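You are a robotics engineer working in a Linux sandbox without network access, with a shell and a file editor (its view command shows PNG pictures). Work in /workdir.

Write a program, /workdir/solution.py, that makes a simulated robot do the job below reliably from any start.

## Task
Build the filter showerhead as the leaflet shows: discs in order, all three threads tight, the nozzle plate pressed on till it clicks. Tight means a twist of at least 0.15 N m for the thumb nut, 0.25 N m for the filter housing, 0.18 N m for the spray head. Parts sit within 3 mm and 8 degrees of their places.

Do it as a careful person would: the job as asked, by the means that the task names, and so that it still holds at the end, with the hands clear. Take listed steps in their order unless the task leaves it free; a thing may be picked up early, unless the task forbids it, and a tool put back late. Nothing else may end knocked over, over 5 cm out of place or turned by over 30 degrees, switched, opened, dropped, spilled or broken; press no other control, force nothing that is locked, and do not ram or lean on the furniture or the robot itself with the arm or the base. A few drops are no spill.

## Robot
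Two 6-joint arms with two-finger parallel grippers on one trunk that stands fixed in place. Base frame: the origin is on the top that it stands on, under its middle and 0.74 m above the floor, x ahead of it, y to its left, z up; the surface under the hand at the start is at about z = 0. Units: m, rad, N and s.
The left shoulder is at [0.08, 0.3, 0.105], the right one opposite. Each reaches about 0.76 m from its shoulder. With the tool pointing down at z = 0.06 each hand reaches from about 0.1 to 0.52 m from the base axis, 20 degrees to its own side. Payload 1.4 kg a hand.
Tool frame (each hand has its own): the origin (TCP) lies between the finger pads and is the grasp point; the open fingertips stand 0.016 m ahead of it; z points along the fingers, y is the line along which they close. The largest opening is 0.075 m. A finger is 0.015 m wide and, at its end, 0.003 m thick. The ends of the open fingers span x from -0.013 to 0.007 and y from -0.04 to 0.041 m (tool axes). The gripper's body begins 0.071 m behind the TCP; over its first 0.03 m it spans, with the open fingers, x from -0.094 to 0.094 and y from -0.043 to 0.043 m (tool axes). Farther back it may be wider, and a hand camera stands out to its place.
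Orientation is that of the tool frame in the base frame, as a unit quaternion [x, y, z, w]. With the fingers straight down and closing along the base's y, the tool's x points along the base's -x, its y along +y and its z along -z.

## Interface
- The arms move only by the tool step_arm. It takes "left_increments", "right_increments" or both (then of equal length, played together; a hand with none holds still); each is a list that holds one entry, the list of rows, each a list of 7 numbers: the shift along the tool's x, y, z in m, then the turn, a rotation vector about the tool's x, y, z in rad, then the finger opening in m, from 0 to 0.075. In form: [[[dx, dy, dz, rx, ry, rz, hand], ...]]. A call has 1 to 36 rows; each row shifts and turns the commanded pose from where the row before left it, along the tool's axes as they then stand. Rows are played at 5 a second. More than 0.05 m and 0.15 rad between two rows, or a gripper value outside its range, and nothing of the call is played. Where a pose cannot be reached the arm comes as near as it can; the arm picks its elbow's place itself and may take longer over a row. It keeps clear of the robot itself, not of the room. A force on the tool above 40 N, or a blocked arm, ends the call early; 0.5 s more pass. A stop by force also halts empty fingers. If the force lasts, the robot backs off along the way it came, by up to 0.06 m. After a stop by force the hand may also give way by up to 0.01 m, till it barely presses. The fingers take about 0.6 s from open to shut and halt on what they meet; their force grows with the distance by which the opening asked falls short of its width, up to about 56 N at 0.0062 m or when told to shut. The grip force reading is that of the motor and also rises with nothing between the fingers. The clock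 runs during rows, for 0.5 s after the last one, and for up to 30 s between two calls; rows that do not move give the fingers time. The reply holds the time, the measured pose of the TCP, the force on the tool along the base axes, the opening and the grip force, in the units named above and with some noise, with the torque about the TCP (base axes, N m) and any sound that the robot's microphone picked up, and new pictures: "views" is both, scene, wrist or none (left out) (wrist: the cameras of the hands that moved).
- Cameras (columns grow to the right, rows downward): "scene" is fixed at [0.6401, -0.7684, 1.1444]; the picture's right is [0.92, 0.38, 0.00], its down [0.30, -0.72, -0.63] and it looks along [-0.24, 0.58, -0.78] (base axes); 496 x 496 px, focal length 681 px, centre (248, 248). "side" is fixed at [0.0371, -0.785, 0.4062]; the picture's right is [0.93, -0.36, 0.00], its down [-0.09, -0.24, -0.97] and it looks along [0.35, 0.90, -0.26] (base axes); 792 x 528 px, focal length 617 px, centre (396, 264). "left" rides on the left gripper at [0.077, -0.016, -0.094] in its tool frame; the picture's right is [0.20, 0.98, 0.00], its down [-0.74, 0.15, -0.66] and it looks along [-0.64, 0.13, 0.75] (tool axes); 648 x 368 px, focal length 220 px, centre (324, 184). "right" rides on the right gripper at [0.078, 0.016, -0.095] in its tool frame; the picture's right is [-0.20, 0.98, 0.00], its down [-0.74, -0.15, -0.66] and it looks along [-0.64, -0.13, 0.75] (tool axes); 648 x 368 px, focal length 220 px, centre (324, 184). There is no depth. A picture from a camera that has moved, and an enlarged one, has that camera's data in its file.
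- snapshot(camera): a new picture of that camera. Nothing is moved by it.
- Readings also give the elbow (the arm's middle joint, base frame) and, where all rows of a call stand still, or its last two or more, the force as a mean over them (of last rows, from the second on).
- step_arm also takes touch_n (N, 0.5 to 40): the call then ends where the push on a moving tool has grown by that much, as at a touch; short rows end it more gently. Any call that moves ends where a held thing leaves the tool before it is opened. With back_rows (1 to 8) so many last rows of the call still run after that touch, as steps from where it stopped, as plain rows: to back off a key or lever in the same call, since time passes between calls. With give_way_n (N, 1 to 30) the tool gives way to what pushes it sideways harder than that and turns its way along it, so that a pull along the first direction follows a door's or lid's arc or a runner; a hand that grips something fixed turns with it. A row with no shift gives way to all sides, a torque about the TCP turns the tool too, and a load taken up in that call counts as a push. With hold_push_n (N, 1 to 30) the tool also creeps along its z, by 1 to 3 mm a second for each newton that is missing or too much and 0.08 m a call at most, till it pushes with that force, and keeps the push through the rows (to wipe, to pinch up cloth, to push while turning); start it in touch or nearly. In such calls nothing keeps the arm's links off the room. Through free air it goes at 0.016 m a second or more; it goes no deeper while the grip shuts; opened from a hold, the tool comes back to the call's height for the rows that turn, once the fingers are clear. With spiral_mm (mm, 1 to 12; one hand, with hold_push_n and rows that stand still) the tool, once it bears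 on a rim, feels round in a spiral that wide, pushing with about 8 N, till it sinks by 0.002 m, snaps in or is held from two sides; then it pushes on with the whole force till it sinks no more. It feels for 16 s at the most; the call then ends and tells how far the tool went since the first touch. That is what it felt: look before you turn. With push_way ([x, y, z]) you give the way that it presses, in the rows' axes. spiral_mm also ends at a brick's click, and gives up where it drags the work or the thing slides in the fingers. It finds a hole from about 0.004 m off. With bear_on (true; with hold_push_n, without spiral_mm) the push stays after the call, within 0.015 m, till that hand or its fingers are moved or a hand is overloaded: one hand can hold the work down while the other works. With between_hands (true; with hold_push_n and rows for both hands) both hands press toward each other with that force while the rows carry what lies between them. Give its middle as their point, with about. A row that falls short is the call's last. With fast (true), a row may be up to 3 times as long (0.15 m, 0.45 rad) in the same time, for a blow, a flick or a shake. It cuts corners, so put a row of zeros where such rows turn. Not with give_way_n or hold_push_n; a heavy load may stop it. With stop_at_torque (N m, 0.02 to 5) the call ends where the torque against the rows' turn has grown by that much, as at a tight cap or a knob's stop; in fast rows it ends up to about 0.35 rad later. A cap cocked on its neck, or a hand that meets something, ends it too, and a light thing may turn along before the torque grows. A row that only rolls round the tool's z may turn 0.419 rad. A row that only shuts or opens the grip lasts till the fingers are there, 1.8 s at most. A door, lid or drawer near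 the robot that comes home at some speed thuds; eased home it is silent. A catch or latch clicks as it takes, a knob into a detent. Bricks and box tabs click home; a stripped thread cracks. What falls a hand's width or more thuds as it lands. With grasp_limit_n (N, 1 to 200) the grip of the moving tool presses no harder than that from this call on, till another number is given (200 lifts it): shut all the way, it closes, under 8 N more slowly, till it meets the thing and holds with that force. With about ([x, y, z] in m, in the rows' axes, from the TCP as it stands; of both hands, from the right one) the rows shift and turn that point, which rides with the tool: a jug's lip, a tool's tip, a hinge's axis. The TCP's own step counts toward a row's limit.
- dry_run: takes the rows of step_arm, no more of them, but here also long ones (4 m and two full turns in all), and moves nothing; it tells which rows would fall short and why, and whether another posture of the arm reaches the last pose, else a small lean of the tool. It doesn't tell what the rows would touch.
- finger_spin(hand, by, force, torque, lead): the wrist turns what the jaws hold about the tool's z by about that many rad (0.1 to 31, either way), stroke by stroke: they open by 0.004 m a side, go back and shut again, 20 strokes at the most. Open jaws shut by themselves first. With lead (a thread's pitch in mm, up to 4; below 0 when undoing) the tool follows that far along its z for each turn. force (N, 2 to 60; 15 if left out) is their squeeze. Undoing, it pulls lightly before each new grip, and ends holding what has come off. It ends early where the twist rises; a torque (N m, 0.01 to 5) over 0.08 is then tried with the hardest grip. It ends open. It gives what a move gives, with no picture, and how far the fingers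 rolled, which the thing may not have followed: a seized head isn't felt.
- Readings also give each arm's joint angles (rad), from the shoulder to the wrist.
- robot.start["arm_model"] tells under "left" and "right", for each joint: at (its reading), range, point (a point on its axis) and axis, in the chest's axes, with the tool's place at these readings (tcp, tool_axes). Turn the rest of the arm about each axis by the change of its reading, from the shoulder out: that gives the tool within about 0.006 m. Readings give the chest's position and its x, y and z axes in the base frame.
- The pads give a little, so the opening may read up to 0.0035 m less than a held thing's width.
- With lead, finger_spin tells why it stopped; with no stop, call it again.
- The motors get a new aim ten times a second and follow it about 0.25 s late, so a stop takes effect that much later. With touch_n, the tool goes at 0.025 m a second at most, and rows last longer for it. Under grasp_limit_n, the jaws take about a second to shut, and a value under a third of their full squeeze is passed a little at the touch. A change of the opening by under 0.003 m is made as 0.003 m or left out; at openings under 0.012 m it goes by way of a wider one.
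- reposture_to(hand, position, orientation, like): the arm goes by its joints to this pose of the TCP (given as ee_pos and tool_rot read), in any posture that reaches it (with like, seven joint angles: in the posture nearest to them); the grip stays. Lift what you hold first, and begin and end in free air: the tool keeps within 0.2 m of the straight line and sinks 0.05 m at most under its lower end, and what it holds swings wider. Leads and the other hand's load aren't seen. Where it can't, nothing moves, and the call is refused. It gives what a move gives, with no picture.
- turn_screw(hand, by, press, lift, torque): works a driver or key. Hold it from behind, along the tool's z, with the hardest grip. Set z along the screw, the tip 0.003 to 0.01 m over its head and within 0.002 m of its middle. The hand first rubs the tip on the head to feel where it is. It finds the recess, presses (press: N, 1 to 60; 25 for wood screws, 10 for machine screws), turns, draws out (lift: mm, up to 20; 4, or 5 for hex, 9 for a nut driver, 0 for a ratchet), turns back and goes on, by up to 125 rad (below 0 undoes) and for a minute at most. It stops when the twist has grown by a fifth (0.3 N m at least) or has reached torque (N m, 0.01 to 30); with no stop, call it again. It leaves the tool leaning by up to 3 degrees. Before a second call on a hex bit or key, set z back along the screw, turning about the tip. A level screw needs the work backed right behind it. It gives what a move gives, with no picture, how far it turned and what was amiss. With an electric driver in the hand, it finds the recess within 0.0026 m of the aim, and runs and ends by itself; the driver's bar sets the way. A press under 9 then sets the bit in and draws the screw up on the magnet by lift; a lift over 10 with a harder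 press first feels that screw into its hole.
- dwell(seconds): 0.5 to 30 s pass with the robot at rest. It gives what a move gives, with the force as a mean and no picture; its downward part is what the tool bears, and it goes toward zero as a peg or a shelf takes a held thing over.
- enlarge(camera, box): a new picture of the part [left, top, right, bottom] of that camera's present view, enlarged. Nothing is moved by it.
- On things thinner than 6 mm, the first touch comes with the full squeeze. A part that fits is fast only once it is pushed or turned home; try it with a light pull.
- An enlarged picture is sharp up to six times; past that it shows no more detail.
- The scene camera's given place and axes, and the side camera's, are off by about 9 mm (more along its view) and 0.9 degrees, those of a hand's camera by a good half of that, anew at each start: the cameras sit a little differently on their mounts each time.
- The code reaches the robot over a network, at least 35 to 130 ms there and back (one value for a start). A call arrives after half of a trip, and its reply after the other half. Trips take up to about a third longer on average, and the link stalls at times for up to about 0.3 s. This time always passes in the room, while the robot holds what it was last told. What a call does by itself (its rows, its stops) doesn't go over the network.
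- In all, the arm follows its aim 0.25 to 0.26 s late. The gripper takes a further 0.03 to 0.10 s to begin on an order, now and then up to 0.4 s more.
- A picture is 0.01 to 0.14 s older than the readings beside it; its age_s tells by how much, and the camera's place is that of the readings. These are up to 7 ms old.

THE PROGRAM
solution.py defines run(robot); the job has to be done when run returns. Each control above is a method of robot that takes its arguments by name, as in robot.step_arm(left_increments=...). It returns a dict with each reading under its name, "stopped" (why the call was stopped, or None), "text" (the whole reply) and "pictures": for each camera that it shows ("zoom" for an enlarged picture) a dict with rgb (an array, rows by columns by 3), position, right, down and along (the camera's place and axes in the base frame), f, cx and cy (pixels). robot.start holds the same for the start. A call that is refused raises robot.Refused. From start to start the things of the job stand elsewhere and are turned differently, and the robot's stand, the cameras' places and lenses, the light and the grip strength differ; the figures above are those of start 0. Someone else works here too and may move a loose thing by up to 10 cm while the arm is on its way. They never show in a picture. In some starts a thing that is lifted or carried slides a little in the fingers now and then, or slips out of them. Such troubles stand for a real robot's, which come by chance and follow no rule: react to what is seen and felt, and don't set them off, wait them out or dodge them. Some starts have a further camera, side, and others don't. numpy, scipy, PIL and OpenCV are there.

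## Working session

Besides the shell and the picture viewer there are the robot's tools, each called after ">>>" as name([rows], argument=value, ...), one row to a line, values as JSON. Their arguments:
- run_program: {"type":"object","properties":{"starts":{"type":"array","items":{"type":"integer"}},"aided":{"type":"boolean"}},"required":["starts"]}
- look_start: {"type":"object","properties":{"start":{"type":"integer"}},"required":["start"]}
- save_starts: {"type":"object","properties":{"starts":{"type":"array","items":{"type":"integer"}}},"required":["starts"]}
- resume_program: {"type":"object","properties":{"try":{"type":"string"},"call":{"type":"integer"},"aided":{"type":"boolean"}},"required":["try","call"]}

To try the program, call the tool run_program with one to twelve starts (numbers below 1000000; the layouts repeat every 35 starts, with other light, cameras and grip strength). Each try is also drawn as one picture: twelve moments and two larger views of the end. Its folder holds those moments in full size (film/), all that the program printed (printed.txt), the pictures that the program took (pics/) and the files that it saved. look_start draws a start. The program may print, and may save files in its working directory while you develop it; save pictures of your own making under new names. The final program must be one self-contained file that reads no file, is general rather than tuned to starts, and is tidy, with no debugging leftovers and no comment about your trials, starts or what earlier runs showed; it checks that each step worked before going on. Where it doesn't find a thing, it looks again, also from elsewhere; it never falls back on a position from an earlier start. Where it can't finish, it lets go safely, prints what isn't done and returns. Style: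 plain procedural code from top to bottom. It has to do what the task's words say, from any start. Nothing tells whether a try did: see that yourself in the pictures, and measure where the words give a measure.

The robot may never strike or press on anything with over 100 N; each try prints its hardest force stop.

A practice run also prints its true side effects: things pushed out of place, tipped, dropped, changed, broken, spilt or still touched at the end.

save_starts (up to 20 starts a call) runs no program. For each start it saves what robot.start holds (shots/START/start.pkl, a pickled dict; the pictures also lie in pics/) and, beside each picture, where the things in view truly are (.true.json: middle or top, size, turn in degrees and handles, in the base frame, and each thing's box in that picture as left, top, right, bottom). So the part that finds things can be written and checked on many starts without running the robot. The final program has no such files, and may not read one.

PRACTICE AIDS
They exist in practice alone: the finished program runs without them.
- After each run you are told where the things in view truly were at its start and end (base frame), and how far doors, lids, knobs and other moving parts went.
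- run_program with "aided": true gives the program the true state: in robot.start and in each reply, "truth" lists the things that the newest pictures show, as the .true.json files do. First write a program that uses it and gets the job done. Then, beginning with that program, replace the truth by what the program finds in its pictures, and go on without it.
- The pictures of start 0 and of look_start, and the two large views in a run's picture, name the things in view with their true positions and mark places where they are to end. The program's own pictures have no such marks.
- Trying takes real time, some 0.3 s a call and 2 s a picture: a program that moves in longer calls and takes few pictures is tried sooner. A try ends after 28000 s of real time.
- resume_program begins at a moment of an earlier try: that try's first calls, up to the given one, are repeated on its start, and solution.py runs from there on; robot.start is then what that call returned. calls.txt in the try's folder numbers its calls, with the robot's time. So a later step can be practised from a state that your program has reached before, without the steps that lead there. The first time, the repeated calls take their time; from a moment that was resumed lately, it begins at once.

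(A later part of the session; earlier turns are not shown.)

```bash
cd /workdir; cat src/j_take.py
```

```text
# ---------------------------------------------------------------- taking a part

def fitting(entry, lands, seat, tips, beyond, grip, tilts, wall=False):
    return {"entry": entry / 1000, "lands": lands / 1000, "seat": seat / 1000, "tips": tips / 1000, "beyond": beyond / 1000,
            "grip": grip, "tilts": np.radians(tilts), "wall": wall}


# The parts in the leaflet's order. Heights (mm) of a part's foot where it meets the tower, where it is let go and where it ends up;
# how far the fingertips stand over its foot and beyond its middle; the grip in N; the tilts of the hand that suit it.
PARTS = {
    "seal": fitting(74, 72.5, 60, 1.5, 0, 12, (48, 44), wall=True),
    "first mesh": fitting(168, 74, 74, 0.7, 0.5, 15, (42,)),
    "copper disc": fitting(168, 82, 82, 1.5, 1, 15, (38, 42)),
    "calcium disc": fitting(168, 95, 95, 1.5, 1, 15, (34, 38, 30, 42)),
    "carbon disc": fitting(168, 108, 108, 1.5, 1, 15, (34, 38, 30, 42)),
    "clay disc": fitting(168, 121, 121, 1.5, 1, 15, (34, 38, 30, 42)),
    "zeolite disc": fitting(168, 134, 134, 1.5, 1, 15, (34, 38, 30, 42)),
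    "second mesh": fitting(168, 147, 147, 0.7, 0.5, 15, (34, 38, 30, 42)),
    "thumb nut": fitting(168, 164, 155, 3.5, 1.5, 30, (38, 42, 34, 30)),
    "housing": fitting(155, 70.7, 65.2, 70, 10, 30, (60, 66, 72, 78, 84, 90)),
    "flow limiter": fitting(196, 187, 185, 11.5, 1, 10, (42, 46, 38, 34, 30)),
    "washer": fitting(205, 203, 196.2, 2, 0, 12, (42, 46, 50, 38, 34, 30), wall=True),
    "spray head": fitting(201, 188, 183, 39, 4, 30, (50, 55, 45, 60, 40)),
    "nozzle plate": fitting(245, 238.2, 236.7, 1.5, 1, 15, (42, 38, 34)),
}
# For each thread: the twist (N m) at which running it down ends, and that to which it is tightened, well over what is asked.
THREADS = {"thumb nut": (0.22, 0.3), "housing": (0.28, 0.45), "spray head": (0.22, 0.34)}
CORNER = np.array([0.007, 0, 0.016])
HEADINGS = np.radians(np.arange(-180, 180, 6))
LIFTS = np.array([[0, 0, 0], [0, 0, 0.02], [0, 0, 0.045], [0, 0, 0.075]])


def size_of(name):
    """The radius and height of a part."""
    return KINDS[name][1][:, :2].max(0)


def span_of(name):
    """The width of what the fingers close on, and how far its middle lies beside the part's."""
    inner, outer = KINDS[name][1][0, 0], size_of(name)[0]
    return (outer - inner, (outer + inner) / 2) if PARTS[name]["wall"] else (2 * outer, 0)


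def gap_for(name):
    return min(WIDE, span_of(name)[0] + (0.01 if PARTS[name]["wall"] else 0.016))


def tower_at(height):
    return np.array([*things["stand"]["p"][:2], height])


def hold_pose(name, p, axis, heading, tilt):
    """The tool pose that holds a part whose foot is at p."""
    axes = frame(axis) @ tool_axes(heading, tilt)
    ahead = apply(frame(axis) @ turn(2, heading), [PARTS[name]["beyond"], span_of(name)[1], PARTS[name]["tips"]])
    return p + ahead - axes @ CORNER, axes


def clear_height(name):
    """The height of a part's foot at which it is well above the tower."""
    return max(PARTS[name]["entry"], 0.168) + 0.02


def around_tower(name):
    """The obstacles for a hand that works on the tower."""
    posts = obstacles(name)
    return posts[(norm(posts[:, :2] - tower_at(0)[:2]) > 0.01) | (posts[:, 4] > 0)]


def heading_costs(hand, name, p, axes, gap):
    """How awkward each heading is for going down the tower; the tool poses are those for height 0."""
    heights = np.linspace(PARTS[name]["seat"], clear_height(name), 4)
    cost = awkwardness(hand, p[:, None] + heights[:, None] * UP, axes[:, None], around_tower(name), gap)
    return cost + 0.2 * abs((HEADINGS - bearing(hand, tower_at(0)) + np.pi) % (2 * np.pi) - np.pi)


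def best_at_tower(hand, name, tilt):
    """How awkward it is to put a part on the tower with this hand and tilt, and the best heading for it."""
    cost = heading_costs(hand, name, *hold_pose(name, tower_at(0), UP, HEADINGS, tilt), gap_for(name))
    return cost.min(), HEADINGS[cost.argmin()]


def best_on_table(hand, thing, tilt):
    """How awkward it is to take a thing where it lies with this hand and tilt, and the best heading for it."""
    name = thing["name"]
    p, axes = hold_pose(name, thing["p"], thing["axis"], HEADINGS, tilt)
    roll = abs(axes[:, 2, 1])
    level = roll < 0.4
    cost = awkwardness(hand, p[level, None] + LIFTS, axes[level, None], obstacles(name), gap_for(name)) + 4 * roll[level]
    cost += 0.05 * (1 + unit(axes[level, :2, 0]) @ unit(thing["p"] - foot(hand))[:2])
    return cost.min(), HEADINGS[level][cost.argmin()]


def choose_grasp(thing, uses):
    """The cost, hand, tilt and heading of the best way to take a thing, among uses given as cost, hand and tilt."""
    best = np.inf, None, None, None
    for use, hand, tilt in sorted(uses):
        if use < best[0]:
            cost, heading = best_on_table(hand, thing, tilt)
            best = (use + cost, hand, tilt, heading) if use + cost < best[0] else best
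    return best


def uses_at_tower(name):
    return [(best_at_tower(hand, name, tilt)[0] + 0.03 * rank, hand, tilt) for hand in SIDE for rank, tilt in enumerate(PARTS[name]["tilts"])]


def free_places(name):
    """A part as it would lie at various free places of the table."""
    places = np.stack(np.meshgrid(np.arange(0.2, 0.56, 0.02), np.arange(-0.36, 0.37, 0.02)), -1).reshape(-1, 2)
    room, laid = beside(places, obstacles(name)).min(1) - max(size_of(name) * [1, 0.5]), []
    around = np.c_[places, np.zeros(len(places))][:, None] + hoop(35, 0)
    bare = sum(sample(painted(view, "table"), project(view, around)) for view in state["views"])
    room[(bare[..., 0] / (bare[..., 1] + 0.1)).mean(-1) < 0.5] = 0
    while room.max() > 0.015 and len(laid) < 120:
        place = places[room.argmax()]
        room[norm(places - place) < 0.07] = 0
        for yaw in np.radians(np.arange(-90, 91, 30)) if name == "housing" else (0,):
            thing = thing_at(name, np.array([*place, 0, 0, 0, yaw]))
            laid.append(thing if name == "housing" else dict(thing, p=thing["p"] * [1, 1, 0]))
    return laid


def choose_shift(thing, uses):
    """The cost, hand, tilt and heading of the best way to move a thing to an easier place, and the thing as it will lie there."""
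    tilts = np.radians(np.arange(-20, 41, 10) + 90 * (thing["name"] == "housing"))
    picks = sorted((*best_on_table(hand, thing, tilt), hand, tilt) for hand in SIDE for tilt in tilts)[:4]
    best = np.inf, None, None, None, None
    for laid in free_places(thing["name"]):
        cost, hand, tilt, _ = choose_grasp(laid, [(cost, hand, tilt) for cost, _, hand, tilt in picks])
        if cost < best[0]:
            cost += choose_grasp(laid, [use for use in uses if use[0] + cost < best[0]])[0]
        if cost < best[0]:
            best = cost, hand, tilt, best_on_table(hand, thing, tilt)[1], laid
    return best


def seen_closely(hand, thing, reach):
    """The thing as a close look from this hand shows it, or None if it is not within reach (mm) of its place."""
    view = close_up(hand, middle_of(thing), max(size_of(thing["name"]) * [1, 0.5]) + reach / 1000)
    seen = dict(thing, play=(reach / 2000, 0.003, thing["play"][2]))
    sure = refine([seen], [view], (reach, 4, 2, 1, 0.5))[0]
    trace("look", view, [seen], f"{thing['name']} {sure:.2f} {np.round((seen['p'] - thing['p']) * 1000, 1)} {np.round(seen['axis'], 2)}", [thing])  # dev
    return seen if sure > 0.3 else None


def holding(hand, name):
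    span = span_of(name)[0]
    return max(span - 0.007, span / 5) < width(hand) < span + 0.003


def grip(hand, name):
    """Closes the fingers on a part and tells whether they hold it."""
    fingers(hand, 0, PARTS[name]["grip"])
    send(hand, still(hand, 3))
    return holding(hand, name)


def keep_in_hand(hand, thing):
    """Notes how a thing sits in a hand."""
    p, axes = pose(hand)
    held.update(thing, hand=hand, p=(thing["p"] - p) @ axes, axis=thing["axis"] @ axes)
    radius, height = size_of(thing["name"])
    load[hand] = [(*(held["p"] + along * held["axis"]), radius) for along in np.linspace(min(radius, height / 2), max(height - radius, height / 2), 3)]


def in_hand(hand):
    p, axes = pose(hand)
    return dict(held, p=p + axes @ held["p"], axis=axes @ held["axis"])


def let_go(hand):
    load[hand] = ()
    fingers(hand, gap_for(held["name"]))


def take(name, hand, tilt, heading):
    """Picks a part up; tells whether it was at its place and came along."""
    thing = things[name]
    opening[hand] = gap_for(name)
    p, axes = hold_pose(name, thing["p"], thing["axis"], heading, tilt)
    travel(hand, joints_for(hand, p + LIFTS[-1], axes))
    for reach in (12, 5):
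        thing = seen_closely(hand, thing, reach)
        if thing is None:
            glide(hand, p + LIFTS[-1], axes)
            return False
        p, axes = hold_pose(name, thing["p"], thing["axis"], heading, tilt)
        if reach > 5:
            near = p + (size_of(name)[1] * abs(thing["axis"][2]) / 4 + 0.018) * UP
            glide(hand, near + 0.002 * UP, axes, 0.01)
            settle(hand, near, axes, 0.001, 4)
    sink(hand, p, axes, 0.009)
    say("  at", np.round((pose(hand)[0] - p) * 1000, 1))  # dev
    gripped = grip(hand, name)
    say("  grip", status(hand))  # dev
    at, turned = pose(hand)
    keep_in_hand(hand, dict(thing, p=thing["p"] - ((middle_of(thing) - at) @ turned[:, 1] + span_of(name)[1]) * turned[:, 1]))
    if not gripped:
        let_go(hand)
    glide(hand, p + LIFTS[-1], axes)
    return gripped


def carry_pose(hand, goal, axes=None, axis=UP):
    """The tool pose, with about these axes, at which the held part has its foot at the goal and this axis."""
    axes = pose(hand)[1] if axes is None else axes
    lean = np.cross(axes @ held["axis"], axis)
    axes = rot(unit(lean) * np.arcsin(norm(lean))) @ axes
    return goal - axes @ held["p"], axes


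def lay_down(hand, laid, tilt):
    """Puts the held part on the table, to lie as given."""
    axes = hold_pose(laid["name"], laid["p"], laid["axis"], best_on_table(hand, laid, tilt)[1], tilt)[1]
    p, axes = carry_pose(hand, laid["p"], axes, laid["axis"])
    travel(hand, joints_for(hand, p + LIFTS[-1], axes))
    glide(hand, p + 0.015 * UP, axes)
    sink(hand, p - 0.002 * UP, axes, 0.009)
    let_go(hand)
    note(laid)
    glide(hand, p + LIFTS[-1], axes)


def find_again(name, place):
    """Looks for a part near a place, then all over the table."""
    views = []
    for hand in sorted(SIDE, key=lambda hand: norm(place - foot(hand))):
        for swing in (-0.6, 0.6):
            if len(views) < 2 and look_at(hand, place * [1, 1, 0], 0.2, 0.3, swing):
                views.append(snapshot(hand))
        travel(hand, REST)
    thing, sure = spot(name, views, place, 0.16) if views else (None, 0)
    if views: say("  near", round(sure, 2), thing and thing["p"]); [trace("again", view, [thing] if thing else [], name) for view in views]  # dev
    if sure < 0.8:
        state["views"] = sweep("left") + sweep("right")
        thing, sure = spot(name, views + state["views"])
        say("  far", round(sure, 2), thing and thing["p"]); [trace("sweep", view, [thing] if thing else [], name, n=k) for k, view in enumerate(state["views"])]  # dev
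    if sure < 0.6:
        raise Trouble(f"the {name} is nowhere to be seen")
    note(thing)


def fetch(name):
    """Takes a part in a way that suits the tower, by way of an easier place if need be; gives the hand and its tilt."""
    uses, shifted = uses_at_tower(name), False
    for _ in range(6):
        cost, hand, tilt, heading = choose_grasp(things[name], uses)
        shift = choose_shift(things[name], uses) if cost > 0.6 and not shifted or np.isinf(cost) else (np.inf,)
        laid = None
        say(name, hand, round(cost, 2), "shift", shift[:2])  # dev
        if shift[0] + 0.2 < cost:
            cost, hand, tilt, heading, laid = shift
        if np.isinf(cost):
            raise Trouble(f"neither hand can take the {name}")
        travel(OTHER[hand], REST)
        say("  take", np.degrees([tilt, heading]).round(), np.round(things[name]["p"] * 1000), np.round(things[name]["axis"], 2))  # dev
        if not take(name, hand, tilt, heading):
            find_again(name, middle_of(things[name]))
        elif laid is None:
            return hand, tilt
        else:
            lay_down(hand, laid, tilt)
            travel(hand, REST)
            shifted = True
    raise Trouble(f"the {name} could not be picked up")
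```

```bash
cd /workdir; cat src/k_fit.py src/l_run.py src/dev.py
```

```text
# ---------------------------------------------------------------- putting a part on the tower

def watch_tower(hand, height, heading):
    """Sets a hand's camera to see the tower across a heading; tells whether it got there."""
    swing = (heading - bearing(hand, tower_at(0))) % np.pi - np.pi / 2
    return look_at(hand, tower_at(height), 0.7, 0.25, swing, 0, [post(tower_at(0), 0.085, 0.4)])


def tower_in(view, height):
    """How far the tower seems shifted, at a height, and tilted in a view, and how sure that is."""
    tower = dict(things["stand"], play=(0.003, 0.0005, 0.01))
    sure = refine([tower], [view], (6, 3, 1.5, 0.7))[0]
    state["tower"] = tower  # dev
    return np.array([tower["p"] + height * tower["axis"] - tower_at(height), tower["axis"] - UP]), sure


def seen_on_tower(thing, hands, reach):
    """A part at the tower as the hands' cameras show it, measured from the tower itself; None if they do not show it."""
    weights, offsets = [], []
    for hand in hands:
        view = close_up(hand, thing["p"] - 0.005 * UP, 0.045)
        askew, sure = tower_in(view, thing["p"][2])
        part = dict(thing, p=thing["p"] + askew[0], play=(reach / 2000, reach / 2000, 0.1))
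        clear = refine([part], [view], (reach, 3, 1.5, 0.7))[0]
        trace("tower", view, [state["tower"], part], f"{hand} {sure:.2f} {clear:.2f} {np.round(askew[0] * 1000, 1)} {np.round((part['p'] - askew[0] - tower_at(0)) * 1000, 1)} {np.round(np.degrees(part['axis'] - askew[1])[:2], 1)}", [things["stand"], thing])  # dev
        if min(sure, clear) > 0.2:
            side = unit(np.cross(UP, thing["p"] - view["p"]))
            weights.append(np.outer(side, side) + 0.03 * np.eye(3))
            offsets.append(weights[-1] @ (np.array([part["p"], part["axis"]]) - askew).T)
    if not weights:
        return None
    p, axis = np.linalg.solve(sum(weights), sum(offsets)).T
    return dict(thing, p=p, axis=unit(axis))


def align(hand, hands, goal):
    """Measures how the part sits in the fingers and brings it upright to the goal over the tower."""
    for reach in (10, 4, 4, 4):
        part = seen_on_tower(in_hand(hand), hands, reach)
        if part is None:
            raise Trouble(f"the {held['name']} is not seen in the fingers")
        keep_in_hand(hand, part)
        say("  off", np.round((part["p"] - goal) * 1000, 1), np.round(np.degrees(part["axis"][:2]), 1))  # dev
        settle(hand, *carry_pose(hand, goal), 0.0007, 4)
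        if norm((part["p"] - goal)[:2]) < 0.002 and norm(part["axis"][:2]) < 0.05:
            return


def lower(hand, name, offset):
    """Lets the held part down to where it lands; tells whether it got there."""
    entry, lands = PARTS[name]["entry"], PARTS[name]["lands"]
    sink(hand, *carry_pose(hand, tower_at(max(entry - 0.006, lands - 0.002)) + offset), 0.015)
    say("  sunk", np.round((in_hand(hand)["p"] - tower_at(0)) * 1000, 1), status(hand))  # dev
    if in_hand(hand)["p"][2] > max(entry - 0.003, lands + 0.002):
        return False
    if lands < entry - 0.007:
        sink(hand, *carry_pose(hand, tower_at(lands - 0.002) + offset), 0.006)
        say("  landed", np.round((in_hand(hand)["p"] - tower_at(0)) * 1000, 1), status(hand))  # dev
    return in_hand(hand)["p"][2] < lands + 0.003


def rise(hand, height):
    p, axes = pose(hand)
    glide(hand, p + height * UP, axes, 0.008)


def put_on(name):
    """Fetches a part and lets it go on the tower."""
    hand, tilt = fetch(name)
    heading, over = best_at_tower(hand, name, tilt)[1], PARTS[name]["entry"] + 0.008
    p, axes = carry_pose(hand, tower_at(0), tool_axes(heading, tilt))
    travel(hand, joints_for(hand, p + clear_height(name) * UP, axes))
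    hands = [hand, OTHER[hand]] if watch_tower(OTHER[hand], over, heading) else [hand]
    glide(hand, p + (over + 0.002) * UP, axes, 0.006)
    settle(hand, p + over * UP, axes, 0.001, 3)
    for offset in np.vstack([np.zeros((2, 3)), hoop(1.2, 0, 4)]):
        align(hand, hands, tower_at(over) + offset)
        if lower(hand, name, offset):
            break
        rise(hand, over - in_hand(hand)["p"][2])
    else:
        raise Trouble(f"the {name} does not go on")
    let_go(hand)
    note(dict(things[name], p=tower_at(PARTS[name]["lands"]), axis=UP))
    rise(hand, clear_height(name) - PARTS[name]["lands"])
    return hands


# ---------------------------------------------------------------- driving a part home

def tips_height(hand):
    p, axes = pose(hand)
    return (p + axes @ CORNER)[2]


def tips_over(name, tilt, gap, avoided=()):
    """Brings the handiest pair of fingertips over the tower, across the avoided headings; gives the hand, heading and pose for height 0."""
    axes = tool_axes(HEADINGS, tilt)
    p = tower_at(0) - axes @ CORNER
    costs = {hand: heading_costs(hand, name, p, axes, gap) + sum(np.cos(HEADINGS - heading) ** 2 for heading in avoided) for hand in SIDE}
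    hand = min(SIDE, key=lambda hand: costs[hand].min())
    k = costs[hand].argmin()
    if np.isinf(costs[hand][k]):
        raise Trouble(f"neither hand can press on the {name}")
    travel(OTHER[hand], REST)
    opening[hand] = gap
    travel(hand, joints_for(hand, p[k] + (clear_height(name) + 0.01) * UP, axes[k]))
    return hand, HEADINGS[k], p[k], axes[k]


def bear_down(hand, goal, force):
    """Pushes down toward a posture ever harder, up to a force or a snap, and eases off; tells whether a snap was heard."""
    heard, push = False, 0
    while push < force and not heard:
        if not follow(hand, [goal] * 3, 1, push + np.array([1, 2, 3])):
            return "heard:" in state["reply"]["text"]
        heard, push = "heard:" in state["reply"]["text"], push + 3
    say("  pushed", push, round(tips_height(hand) * 1000, 1), status(hand))  # dev
    follow(hand, [joints(hand)] * (push // 3 + 1), 1, np.arange(push, -1, -3))
    return heard


def comb(name):
    """Pushes a ring down its seat with a fingertip on each side, in two directions; tells whether it is felt there."""
    entry, top = PARTS[name]["entry"], PARTS[name]["seat"] + size_of(name)[1]
    used, felt = [], 0
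    for _ in range(5):
        hand, heading, p, axes = tips_over(name, np.radians(50), round(2 * KINDS[name][1][0, 0] + 0.001, 4), used[-1:])
        glide(hand, p + (entry + 0.015) * UP, axes, 0.008)
        settle(hand, p + (entry + 0.013) * UP, axes, 0.001, 3)
        view = close_up(hand, tower_at(entry - 0.012), 0.045)
        askew, sure = tower_in(view, entry)
        trace("comb", view, [state["tower"]], f"{hand} {sure:.2f} {np.round(askew[0] * 1000, 1)}", [things["stand"]])  # dev
        p = p + (sure > 0.2) * (askew[0] @ axes[:, 1]) * axes[:, 1]
        settle(hand, p + (entry + 0.012) * UP, axes, 0.0007, 3)
        sink(hand, p + (top - 0.001) * UP, axes, 0.03)
        say("  combed", round(tips_height(hand) * 1000, 1))  # dev
        bear_down(hand, joints_for(hand, p + top * UP, axes), 6 if name == "seal" else 3)
        miss = tips_height(hand) - top
        trace("combed", close_up(hand, tower_at(top), 1.7 * size_of(name)[0]), [], f"{miss * 1000:.1f}")  # dev
        rise(hand, clear_height(name) - tips_height(hand))
        used, felt = used + [heading], (felt + 1) * (abs(miss) < 0.0025)
        if felt == 2 or miss < -0.0035:
            break
    return felt == 2


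def press(name):
    """Presses on the middle of the plate with the shut fingertips; tells whether it clicked."""
    hand, _, p, axes = tips_over(name, np.radians(40), 0.0)
    top = PARTS[name]["lands"] + size_of(name)[1]
    sink(hand, p + (top - 0.002) * UP, axes)
    clicked = bear_down(hand, joints(hand), 36)
    rise(hand, 0.03)
    return clicked


def twist(hand):
    """The clockwise twist that a hand puts on the tower."""
    return reading(hand, "moment")[2] + np.cross(pose(hand)[0] - tower_at(0), reading(hand, "ft_force"))[2]


def heading_of(hand):
    return np.arctan2(*pose(hand)[1][1::-1, 2])


def widest_stroke(name):
    """The hand and tilt that turn a part farthest at one go, the heading at which to come down, and the stroke's first and last."""
    strokes = []
    for hand in SIDE:
        for rank, tilt in enumerate(PARTS[name]["tilts"]):
            cost, heading = best_at_tower(hand, name, tilt)
            turns = np.radians(np.arange(-120, 121, 5))
            p, axes = hold_pose(name, tower_at(PARTS[name]["seat"]), UP, heading + turns, tilt)
            free = np.isfinite(awkwardness(hand, p[:, None], axes[:, None], around_tower(name), gap_for(name)))
            ends = np.r_[turns[~free | (slack(joints_for(hand, p, axes)) < 0.08)], turns[[0, -1]]]
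            first, last = ends[ends >= 0].min() - 0.09, ends[ends <= 0].max() + 0.09
            strokes.append((cost + 0.1 * rank + last - first, hand, tilt, heading, heading + first, heading + last))
    if np.isinf(min(strokes)[0]):
        raise Trouble(f"neither hand can turn the {name}")
    return min(strokes)[1:]


def screw(name):
    """Runs a part down its thread stroke by stroke and tightens it; tells whether the twist was reached."""
    hand, tilt, heading, first, last = widest_stroke(name)
    lands, seat, (snug, tight) = PARTS[name]["lands"], PARTS[name]["seat"], THREADS[name]
    say("  screw", hand, np.degrees([tilt, heading, first, last]).round())  # dev
    height, done = lands, False

    def turn_to(end, step, **options):
        headings = np.linspace(heading, end, int(abs(end - heading) / step) + 2)[1:]
        return follow(hand, joints_for(hand, *hold_pose(name, tower_at(height), UP, headings, tilt)), **options)

    travel(OTHER[hand], REST)
    opening[hand] = gap_for(name)
    travel(hand, joints_for(hand, *hold_pose(name, tower_at(clear_height(name)), UP, heading, tilt)))
    glide(hand, *hold_pose(name, tower_at(height), UP, heading, tilt), 0.008)
    for _ in range(int(60 / (first - last))):
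        turn_to(first, 0.13)
        heading = first
        settle(hand, *hold_pose(name, tower_at(height), UP, heading, tilt), 0.001, 3)
        if not grip(hand, name):
            break
        if not turn_to(last, 0.08, push=2, stop_at_torque=snug):
            heading, twists = heading_of(hand), [twist(hand)]
            while not done and heading > last and len(twists) < 16 and (len(twists) < 6 or twists[-1] > snug - 0.05):
                turn_to(heading - 0.025, 0.03, rest=2)
                heading, twists, done = heading - 0.025, twists + [twist(hand)], twist(hand) > tight
            say("  twists", np.round(twists, 2))  # dev
        heading = heading_of(hand)
        say("  stroke", np.degrees(heading).round(), round(twist(hand), 2), round(height * 1000, 1), round((tips_height(hand) - PARTS[name]["tips"]) * 1000, 1), width(hand))  # dev
        height = max(seat, height - 0.0016 * (first - heading) / (2 * np.pi))
        follow(hand, [joints(hand)] * 2)
        fingers(hand, gap_for(name))
        if done:
            break
    fingers(hand, gap_for(name))
    turn_to(best_at_tower(hand, name, tilt)[1], 0.13)
    rise(hand, clear_height(name) - height)
    return done


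# ---------------------------------------------------------------- the job

def look_on_tower(name, height):
    """The part as a look at the tower from the side shows it at about a height, or None."""
    for hand in SIDE:
        travel(hand, REST)
    for hand in sorted(SIDE, key=lambda hand: norm(tower_at(0) - foot(hand))):
        if watch_tower(hand, height, bearing(hand, tower_at(0)) + np.pi / 2):
            part = seen_on_tower(dict(things[name], p=tower_at(height), axis=UP), [hand], 8)
            travel(hand, REST)
            if part is not None:
                return part
    return None


def seated(name, part):
    return part is not None and norm(part["p"] - tower_at(PARTS[name]["seat"])) < 0.003 and norm(part["axis"][:2]) < 0.12


def fit(name):
    """Puts a part on the tower, drives it home and makes sure that it sits there."""
    seat = PARTS[name]["seat"]
    for _ in range(5):
        try:
            hands = put_on(name)
        except Slip:
            place = in_hand(held["hand"])["p"]
            say("SLIP", name, np.round(place * 1000))  # dev
            let_go(held["hand"])
            find_again(name, place)
            continue
        if PARTS[name]["wall"]:
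            done = comb(name)
        elif name in THREADS:
            done = screw(name) and seated(name, look_on_tower(name, seat))
        elif name == "nozzle plate":
            done = press(name) and seated(name, look_on_tower(name, seat))
        else:
            done = seated(name, seen_on_tower(dict(things[name], p=tower_at(seat), axis=UP), hands[-1:], 8)) or seated(name, look_on_tower(name, seat))
        if not done:
            raise Trouble(f"the {name} does not sit in its place")
        shape = KINDS[name][1] + [0, seat, 0]
        note(dict(things[name], p=tower_at(seat), axis=UP))
        things["stand"]["shape"] = np.vstack([things["stand"]["shape"], [0, shape[0, 1], 0], shape, [0, shape[-1, 1], 0]])
        built.append(name)
        return
    raise Trouble(f"the {name} keeps slipping out of the fingers")


def assemble():
    for name in PARTS:
        if name not in built:
            fit(name)
            done_with(name)  # dev


def run(robot):
    begin(robot)
    try:
        survey()
        done_with("survey")  # dev
        assemble()
    except (Trouble, robot.Refused) as trouble:
        print(f"Stopped: {trouble}. Not done: {', '.join(name for name in PARTS if name not in built)}.")
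        checkpoint("stopped"); return  # dev
    for hand in SIDE:
        travel(hand, REST)


# ---- development only
import pickle, time, os
np.set_printoptions(precision=4,suppress=True,linewidth=200)
rad=np.radians
_command=command
def say(*a): open('log.txt','a').write(' '.join(str(x) for x in a)+'\n')
def command(name,**kw):
    r=_command(name,**kw); state['n']=state.get('n',0)+1
    if r.get('stopped'): say('STOP',state['n'],r['stopped'][:150])
    for l in r["text"].split("\n") if name!="dry_run" else []:
        if ('sound' in l or 'heard' in l or 'reach' in l or 'commanded' in l) and not l.startswith('stopped'): say('  TEXT',state['n'],l[:200])
    for t in r.get('truth',[]) or []: state.setdefault('truth',{})[t['name']]=t
    return r
SLIM=('hand','other','q','gap','f','c','rgb','p','R')
def slim(v): return {k:x for k,x in v.items() if k in SLIM}
def checkpoint(tag):
    s={k:v for k,v in state.items() if k not in('robot','views')}
    for h in SIDE:
        if ('tips',h) in s: s['tips',h]=({k:x for k,x in state['tips',h][0].items() if k in('hand','q','gap','f','c')},state['tips',h][1])
    s['reply']={k:v for k,v in state['reply'].items() if k!='pictures'}
    if 'views' in state and state.get('saved') is not state['views']:
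        state['viewfile']=s['viewfile']=f'views_{state["n"]}.pkl'; pickle.dump([slim(v) for v in state['views']],open(s['viewfile'],'wb')); state['saved']=state['views']
    s.pop('saved',None)
    pickle.dump((s,errors,aim,opening,load,things,held,built),open(f'ck_{tag.replace(" ","_")}.pkl','wb')); say('== checkpoint',tag,'call',state['n'],'t',state['reply']['t'],'cpu',round(time.process_time()))
def done_with(tag):
    if tag=='survey': say(' '.join(f"{n[:4]}:{t.get('sure',0)*100:.0f}" for n,t in things.items()))
    checkpoint(tag)
def restore(robot,path):
    s,*rest=pickle.load(open('/workdir/runs/'+path,'rb')); state.update(s,robot=robot)
    for a,b in zip((errors,aim,opening,load,things,held),rest): a.update(b)
    if len(rest)>6: built[:]=rest[6]; state['views']=pickle.load(open('/workdir/runs/'+os.path.dirname(path)+'/'+s['viewfile'],'rb'))
def status(h):
    return f"n{state['n']} F {reading(h,'ft_force')} w {width(h)} g {reading(h,'grasp_force')}"
TN={'first mesh':'mesh','second mesh':'mesh','housing':'filter housing','seal':'housing seal','washer':'rubber','copper disc':'copper','clay disc':'clay','zeolite disc':'zeo','carbon disc':'carb','calcium disc':'calc'}
def trace(tag,view,objs,text,first=(),n=None):
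    if n is None: say(' ',tag,state['n'],text)
    os.makedirs('views',exist_ok=True)
    pickle.dump(dict(slim(view),objs=objs,first=first,text=text,errors=dict(errors),cast=state.get(('cast',view['hand']))),open(f'views/{state["n"]:04d}_{"" if n is None else "%02d_"%n}{tag}.pkl','wb'))
def truth(name,h=None):
    r=command('step_arm',left_increments=[still('left',1)],views='both')
    for t in r.get('truth',[]):
        if t['name'].startswith(TN.get(name,name)):
            say('  TRUE',name,np.round(np.array(t['centre'])*1000).astype(int),'tilt',t['tilt'],'yaw',t['yaw'],'size',t['size'])
```

```bash
cd /workdir; cat src/c_plan.py src/d_see.py src/e_match.py
```

```text
# ---------------------------------------------------------------- keeping clear of things

def hand_balls(hand, gap):
    """Balls (x, y, z, radius) that cover the fingers, the gripper and its camera, in tool axes."""
    balls = []
    for s in (1, -1):
        for z, xs, out, radius in ((0.011, (0.002, -0.008), 0.0, 0.005), (-0.005, (0.001, -0.018), 0.004, 0.007),
                                   (-0.025, (-0.002, -0.02, -0.035), 0.008, 0.01),
                                   (-0.048, (-0.005, -0.03, -0.055, -0.078, -0.095), 0.011, 0.014)):
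            balls += [(x, s * (gap / 2 + out), z, radius) for x in xs]
        balls += [(0.002, s * (gap / 2 + out), z, radius) for out, z, radius in ((0.003, 0.002, 0.006), (0.006, -0.014, 0.008), (0.013, -0.036, 0.01), (0.019, -0.05, 0.011), (0.01, -0.064, 0.011))]
    balls += [(x, y, -0.076, 0.019) for x in (-0.012, -0.047, -0.083) for y in (-0.027, 0, 0.027)]
    balls += [(-0.044, 0, z, 0.036) for z in (-0.1, -0.135, -0.17)]
    balls += [(x, -0.14 * SIDE[hand] * (x + 0.044), -0.105, radius)
              for x, radius in ((0, 0.013), (0.025, 0.013), (0.05, 0.013), (0.085, 0.022))]
    return np.array(balls)


def arm_balls(hand, q, gap, carried=()):
    """Middles and radii of balls that cover an arm (the first ten), its hand and what it carries."""
    points, frames = chain(hand, true_joints(hand, q, errors[hand]))
    knee = points[2] + frames[2] @ [-0.06, 0, 0.03]
    arm = [points[1] + part * (points[2] - points[1]) for part in (0.3, 0.55, 0.8, 1)]
    arm += [knee + part * (points[3] - knee) for part in (0, 0.25, 0.5, 0.75, 1)]
    arm.append(points[4] + frames[3] @ [-0.06, 0, 0])
    balls = np.vstack([hand_balls(hand, gap), *carried])
    middles = np.concatenate([np.stack(arm, -2), points[6][..., None, :] + balls[:, :3] @ np.swapaxes(frames[5], -1, -2)], -2)
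    return foot(hand) + errors[hand][FOOT] + (middles - foot(hand)) @ rot(errors[hand][LEAN]).T, np.r_[[0.045] * 9, 0.04, balls[:, 3]]


def post(p, radius, top, half=(0, 0), yaw=0.0):
    """An obstacle: a rectangle on the table, widened by a radius, up to a height."""
    return p[0], p[1], radius, top, *half, np.cos(yaw), np.sin(yaw)


def beside(points, posts):
    """How far points lie beside each post, seen from above."""
    x, y = points[..., None, 0] - posts[:, 0], points[..., None, 1] - posts[:, 1]
    along, across = abs(x * posts[:, 6] + y * posts[:, 7]) - posts[:, 4], abs(y * posts[:, 6] - x * posts[:, 7]) - posts[:, 5]
    return np.hypot(np.maximum(along, 0), np.maximum(across, 0)) + np.minimum(np.maximum(along, across), 0) - posts[:, 2]


def obstacles(*ignored):
    plates = [post(foot(hand) + errors[hand][FOOT], 0, 0.022, (0.038, 0.102)) for hand in SIDE]
    return np.array(plates + [row for name, thing in things.items() if name not in ignored for row in thing["posts"]])


def rooms(hand, q, posts, gap, carried=(), floor=0.0):
    """The room between each ball of an arm and the floor, the posts and the robot; the fingertips may reach the floor."""
    middles, radii = arm_balls(hand, q, gap, carried)
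    across = beside(middles, posts)
    above = middles[..., None, 2] - posts[:, 3]
    room = np.where((across > 0) & (above > 0), np.hypot(across, above), np.maximum(across, above)).min(-1)
    room = np.minimum(room, middles[..., 2] - floor + 0.01 * (radii < 0.009))
    others, sizes = arm_balls(OTHER[hand], joints(OTHER[hand]), opening[OTHER[hand]], load[OTHER[hand]])
    fixed = np.vstack([np.c_[others, sizes + 0.012], MAST, [(*foot(OTHER[hand])[:2], z, 0.07) for z in (0.02, 0.09)]])
    room = np.minimum(room, (cdist(middles.reshape(-1, 3), fixed[:, :3]) - fixed[:, 3]).min(-1).reshape(room.shape))
    own = np.concatenate([middles[..., :3, :], np.broadcast_to(foot(hand) - [[0, 0, 0.08], [0, 0, 0.01]], q.shape[:-1] + (2, 3))], -2)
    room[..., 10:] = np.minimum(room[..., 10:], norm(middles[..., 10:, None, :] - own[..., None, :, :]).min(-1) - 0.06)
    return room - radii, radii < 0.009


def clearance(hand, q, posts, floor=0.0):
    return rooms(hand, q, posts, opening[hand], load[hand], floor)[0].min(-1)


def awkwardness(hand, p, axes, posts, gap):
    """How near joint ends and obstacles come along runs of tool poses: 0 if they are far, infinite if they are met."""
    q = joints_for(hand, p, np.broadcast_to(axes, p.shape + (3,)))
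    ease = np.zeros(p.shape[:-2] + (3,))
    ease[..., 0] = slack(q).min(-1) / 0.25
    able = ease[..., 0] > 0.15
    if able.any():
        room, tips = rooms(hand, q[able], posts, gap)
        ease[able, 1:] = np.c_[room[..., ~tips].min((-1, -2)) / 0.02, room[..., tips].min((-1, -2)) / 0.008 + 0.2]
    return np.where(ease.min(-1) > 0.15, (np.maximum(1 - ease, 0) ** 2).sum(-1), np.inf)


def route(a, b, room):
    """Joint postures from a to b with free straight moves between them; None if none is found."""
    ends = np.array([a, b])
    tight = room(ends) - 0.003

    def free(x, y):
        q = np.linspace(x, y, int(np.abs(y - x).max() / 0.04) + 3)
        need = np.minimum(0.025, (tight + 0.06 * np.abs(q[:, None] - ends).max(-1)).min(-1))
        return (room(q) > need).all()

    if free(a, b):
        return [a, b]
    dice, trees = np.random.RandomState(1), [[[a]], [[b]]]
    for count in range(900):
        tree, rest = trees[count % 2], trees[1 - count % 2]
        middle = a + (b - a) * dice.rand()
        wish = np.clip(middle + 0.4 * dice.rand() * (REST - middle) * [0, 1, 1, 1, 0, 0] + 0.4 * dice.randn(6), LOW + 0.08, HIGH - 0.08)
        branch = min(tree, key=lambda path: np.abs(path[-1] - wish).sum())
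        q = branch[-1] + (wish - branch[-1]) * min(1, dice.choice([0.2, 0.6]) / np.abs(wish - branch[-1]).max())
        if not free(branch[-1], q):
            continue
        tree.append(branch + [q])
        meeting = min(rest, key=lambda path: np.abs(path[-1] - q).sum())
        if free(meeting[-1], q):
            path = (tree[-1] + meeting[::-1])[::1 - 2 * (count % 2)]
            short, i = [a], 0
            while i < len(path) - 1:
                i = next(j for j in range(len(path) - 1, i, -1) if j == i + 1 or free(path[i], path[j]))
                short.append(path[i])
            return short
    return None


def travel(hand, q):
    """Takes an arm to a posture on a way that touches nothing."""
    for _ in range(3):
        if np.abs(joints(hand) - q).max() < 0.03 and abs(width(hand) - opening[hand]) * (not len(load[hand])) < 0.003:
            return
        posts = obstacles(*[held["name"]] if len(load[hand]) else [])
        corners = route(joints(hand), q, lambda x: clearance(hand, x, posts, 0.05))
        if corners is None:
            raise Trouble(f"no free way for the {hand} arm")
        path = []
        for a, b in zip(corners, corners[1:]):
            p, axes = forward(hand, np.linspace(a, b, 11))
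            spin = norm(rotvec(np.swapaxes(axes[:-1], 1, 2) @ axes[1:])).max()
            count = int(10 * max(norm(np.diff(p, axis=0)).max() / 0.038, spin / 0.12, np.abs(b - a).max() / 1.5)) + 1
            part = np.r_[0.4, np.arange(1, count), count - 0.4, count] / count if count > 1 else np.array([0.5, 1])
            path += list(a + part[:, None] * (b - a))
        if follow(hand, path, rest=1) and np.abs(joints(hand) - q).max() < 0.05:
            return
        rebase(hand)
    raise Trouble(f"the {hand} arm was stopped on its way")


# ---------------------------------------------------------------- pictures

def camera_axes(picture):
    return Rotation.from_matrix(np.array([picture["right"], picture["down"], picture["along"]]).T).as_matrix()


def camera_at(hand, p, axes, e=None):
    """The place and axes of a hand's camera for a tool pose."""
    e = errors[hand] if e is None else e
    offset, mounted = state["mount"][hand]
    return p + axes @ (offset + e[MOUNT]), axes @ rot(e[SKEW]) @ mounted


def view_of(hand, picture):
    """A hand camera's picture, with the joint readings at which it was taken."""
    return placed({"hand": hand, "q": joints(hand), "gap": width(hand), "other": (joints(OTHER[hand]), width(OTHER[hand])),
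                   "rgb": np.asarray(picture["rgb"]),
                   "f": picture["f"], "c": np.array([picture["cx"], picture["cy"]]) - 0.5})


def placed(view):
    """Sets where the camera really was, by the present knowledge of the arm."""
    view["p"], view["R"] = camera_at(view["hand"], *true_pose(view["hand"], view["q"]))
    return view


def project(view, points):
    local = (points - view["p"]) @ view["R"]
    return view["c"] + view["f"] * local[..., :2] / np.maximum(local[..., 2:], 1e-3)


def rays(view, pixels):
    flat = (np.asarray(pixels) - view["c"]) / view["f"]
    return unit(np.concatenate([flat, np.ones(flat.shape[:-1] + (1,))], -1) @ view["R"].T)


def snapshot(hand):
    return view_of(hand, command("snapshot", camera=hand)["pictures"][hand])


def close_up(hand, point, radius):
    """An enlarged picture of what lies within a radius of a point."""
    f, size = state["lens"][hand]
    p, axes = camera_at(hand, *pose(hand))
    local = (point - p) @ axes
    depth = max(local[2], 0.03)
    half = np.clip(f * radius * norm(local) / depth ** 2, size[1] / 12, size[1] / 2) * size / size[1]
    corner = np.clip(size / 2 + f * local[:2] / depth - half, 0, size - 2 * half)
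    box = [int(v) for v in (*corner, *(corner + 2 * half))]
    return view_of(hand, command("enlarge", camera=hand, box=box)["pictures"]["zoom"])


def begin(robot):
    """Takes in the robot's first readings."""
    state.update(robot=robot, reply=robot.start, mount={}, lens={})
    for hand in SIDE:
        errors[hand], opening[hand], load[hand] = USUAL.copy(), WIDE, ()
        aim[hand] = p, axes = forward(hand, joints(hand))
        picture = robot.start["pictures"][hand]
        state["mount"][hand] = (np.array(picture["position"]) - p) @ axes, axes.T @ camera_axes(picture)
        state["lens"][hand] = picture["f"], np.array(np.shape(picture["rgb"])[1::-1])


# ---------------------------------------------------------------- matching outlines of round things

def frame(axis):
    """Axes whose z is the given one."""
    x = unit(np.cross([0, 1, 0] if abs(axis[1]) < 0.9 else [1, 0, 0], axis))
    return np.array([x, np.cross(axis, x), axis]).T


def hidden(shape, points, eye):
    """Which points the round body with this profile (radius, height) hides from the eye."""
    a, b = shape[:-1], shape[1:]
    way, far = unit(eye - points), norm(eye - points)[:, None]
    x, y, z, dx, dy, dz = (column[:, None] for column in (*points.T, *way.T))
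    flat = np.abs(b[:, 1] - a[:, 1]) < 1e-6
    with np.errstate(all="ignore"):
        t = (a[flat, 1] - z) / dz
        r = np.hypot(x + t * dx, y + t * dy)
        covered = ((t > 0.0007) & (t < far) & ((r - a[flat, 0]) * (r - b[flat, 0]) < 0)).any(1)
        a, b = a[~flat], b[~flat]
        slope = (b[:, 0] - a[:, 0]) / (b[:, 1] - a[:, 1])
        r, dr = a[:, 0] - 2e-5 + slope * (z - a[:, 1]), slope * dz
        square, linear = dx * dx + dy * dy - dr * dr, x * dx + y * dy - r * dr
        root = np.sqrt(linear * linear - square * (x * x + y * y - r * r))
        for t in ((root - linear) / square, (-root - linear) / square):
            covered |= ((t > 0.0007) & (t < far) & ((z + t * dz - a[:, 1]) * (z + t * dz - b[:, 1]) < 0)).any(1)
    return covered


def outline(shape, eye, gap):
    """Points on the visible rims and flanks of a round body, and the way the line runs at each."""
    points, ways = [], []
    for i, (r, z, sharp) in enumerate(shape):
        if r > 0:
            angle = np.linspace(0, 2 * np.pi, max(16, int(2 * np.pi * r / gap)), endpoint=False)
            out = eye[0] * np.cos(angle) + eye[1] * np.sin(angle) - r
            facing = [dz * out > dr * (eye[2] - z) for dr, dz, _ in np.diff(shape[max(i - 1, 0):i + 2], axis=0)]
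            angle = angle[(facing[0] != facing[-1]) | (sharp > 0)]
            points.append(np.c_[r * np.cos(angle), r * np.sin(angle), 0 * angle + z])
            ways.append(np.c_[-np.sin(angle), np.cos(angle), 0 * angle])
    for (r0, z0, _), (r1, z1, _) in zip(shape, shape[1:]):
        cosine = (r0 + (r1 - r0) * (eye[2] - z0) / (z1 - z0)) / norm(eye[:2]) if z1 - z0 > 0.0012 else 1
        if abs(cosine) < 1:
            count = max(2, int((z1 - z0) / gap))
            for angle in np.arctan2(eye[1], eye[0]) + np.array([1, -1]) * np.arccos(cosine):
                a, b = (np.array([r * np.cos(angle), r * np.sin(angle), z]) for r, z in ((r0, z0), (r1, z1)))
                points.append(a + (np.arange(count)[:, None] + 0.5) / count * (b - a))
                ways.append(np.tile(unit(b - a), (count, 1)))
    points, ways = np.vstack(points), np.vstack(ways)
    seen = ~hidden(shape, points, eye)
    return points[seen], ways[seen]


def inside(view, pixels, border=3):
    return ((pixels > border) & (pixels < np.array(view["rgb"].shape[1::-1]) - 1 - border)).all(-1)


def behind_robot(view, points, trim):
    """Which points the robot, made a little thinner, hides from a view."""
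    if "robot" not in view:
        hand = view["hand"]
        own = np.column_stack(arm_balls(hand, view["q"], view["gap"]))[np.r_[:10, 10 + np.flatnonzero(hand_balls(hand, WIDE)[:, 2] > -0.09)]]
        view["robot"] = np.vstack([own, np.column_stack(arm_balls(OTHER[hand], *view["other"])), MAST * [1, 1, 1, 0.8],
                                   [(*foot(h)[:2], z, 0.04) for h in SIDE for z in (0.045, 0.105)]]) - [*view["p"], 0]
    middles, radii = view["robot"][:, :3], view["robot"][:, 3] - trim
    along = unit(points - view["p"]) @ middles.T
    return ((along > 0) & (along < norm(points - view["p"])[..., None]) & (norm(middles) ** 2 - along ** 2 < radii ** 2)).any(-1)


def contour(view, shape, p, axis):
    """The outline of a round body at a pose: its points from p, and their normals in the picture."""
    axes = frame(axis)
    eye = (view["p"] - p) @ axes
    if not inside(view, project(view, p + shape[:, 1:2] * axis), -view["f"] * 0.04 / norm(eye)).any():
        return np.zeros((0, 3)), np.zeros((0, 2))
    points, ways = outline(shape, eye, max(2.5 * norm(eye) / view["f"], 0.0006))
    points, ways = points @ axes.T, ways @ axes.T
    pixels = project(view, p + points)
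    along = unit(project(view, p + points + 1e-4 * ways) - pixels)
    seen = inside(view, pixels) & ~behind_robot(view, p + points, 0.001)
    return points[seen], np.c_[along[:, 1], -along[:, 0]][seen]


def sample(image, pixels, how=cv2.INTER_LINEAR):
    grid = np.clip(pixels, -9, 9999).reshape(-1, pixels.shape[-2], 2).astype(np.float32)
    values = cv2.remap(image, grid, None, how, borderMode=cv2.BORDER_REPLICATE)
    return values.reshape(pixels.shape[:-1] + image.shape[2:])


def soft(view):
    if "soft" not in view:
        view["soft"] = cv2.GaussianBlur(np.sqrt(view["rgb"].astype(np.float32) / 255), (0, 0), 0.7)
    return view["soft"]


def best_shift(view, pixels, normals, reach):
    """The shift, of up to about so many pixels, that lays an outline best on edges that run its way."""
    if "grain" not in view:
        x, y = (cv2.Sobel(soft(view), -1, k, 1 - k) / 8 for k in (1, 0))
        view["grain"] = np.dstack([(x * x - y * y).sum(-1), (2 * x * y).sum(-1)]) / ((x * x + y * y).sum(-1, keepdims=True) + 1e-4)
    grain = cv2.GaussianBlur(view["grain"], (0, 0), reach / 22)
    shifts = np.stack(np.meshgrid(*[np.linspace(-reach, reach, 31)] * 2), -1).reshape(-1, 2)
    doubled = np.c_[normals[:, 0] ** 2 - normals[:, 1] ** 2, 2 * normals[:, 0] * normals[:, 1]]
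    scores = np.einsum("snk,nk->s", sample(grain, shifts[:, None] + pixels), doubled)
    return shifts[(scores * (1 - 0.25 * (norm(shifts) / reach) ** 2)).argmax()]


def edges(view, pixels, normals, reach):
    """The clearest edge near each pixel along its normal, and how much to trust it."""
    steps = np.arange(-reach - 1, reach + 1.01, 0.5)
    across = pixels[:, None] + steps[:, None] * normals[:, None]
    along = np.c_[-normals[:, 1], normals[:, 0]][:, None]
    strip = sum(sample(soft(view), across + k * along, cv2.INTER_CUBIC) for k in (-1.5, 0, 1.5)) / 3
    slope = norm(np.gradient(strip, 0.5, axis=1))
    peaks = (slope[:, 1:-1] >= slope[:, :-2]) & (slope[:, 1:-1] > slope[:, 2:])
    best = (peaks * np.sqrt(slope[:, 1:-1]) * np.exp(-0.5 * (steps[1:-1] / reach) ** 2)).argmax(1) + 1
    a, b, c = (slope[np.arange(len(pixels)), best + k] for k in (-1, 0, 1))
    offset = np.where(peaks.any(1), steps[best] + 0.25 * (a - c) / np.minimum(a - 2 * b + c, -1e-9), 0)
    return pixels + offset[:, None] * normals, peaks.any(1) * np.clip(b / 0.03, 0, 1)
```

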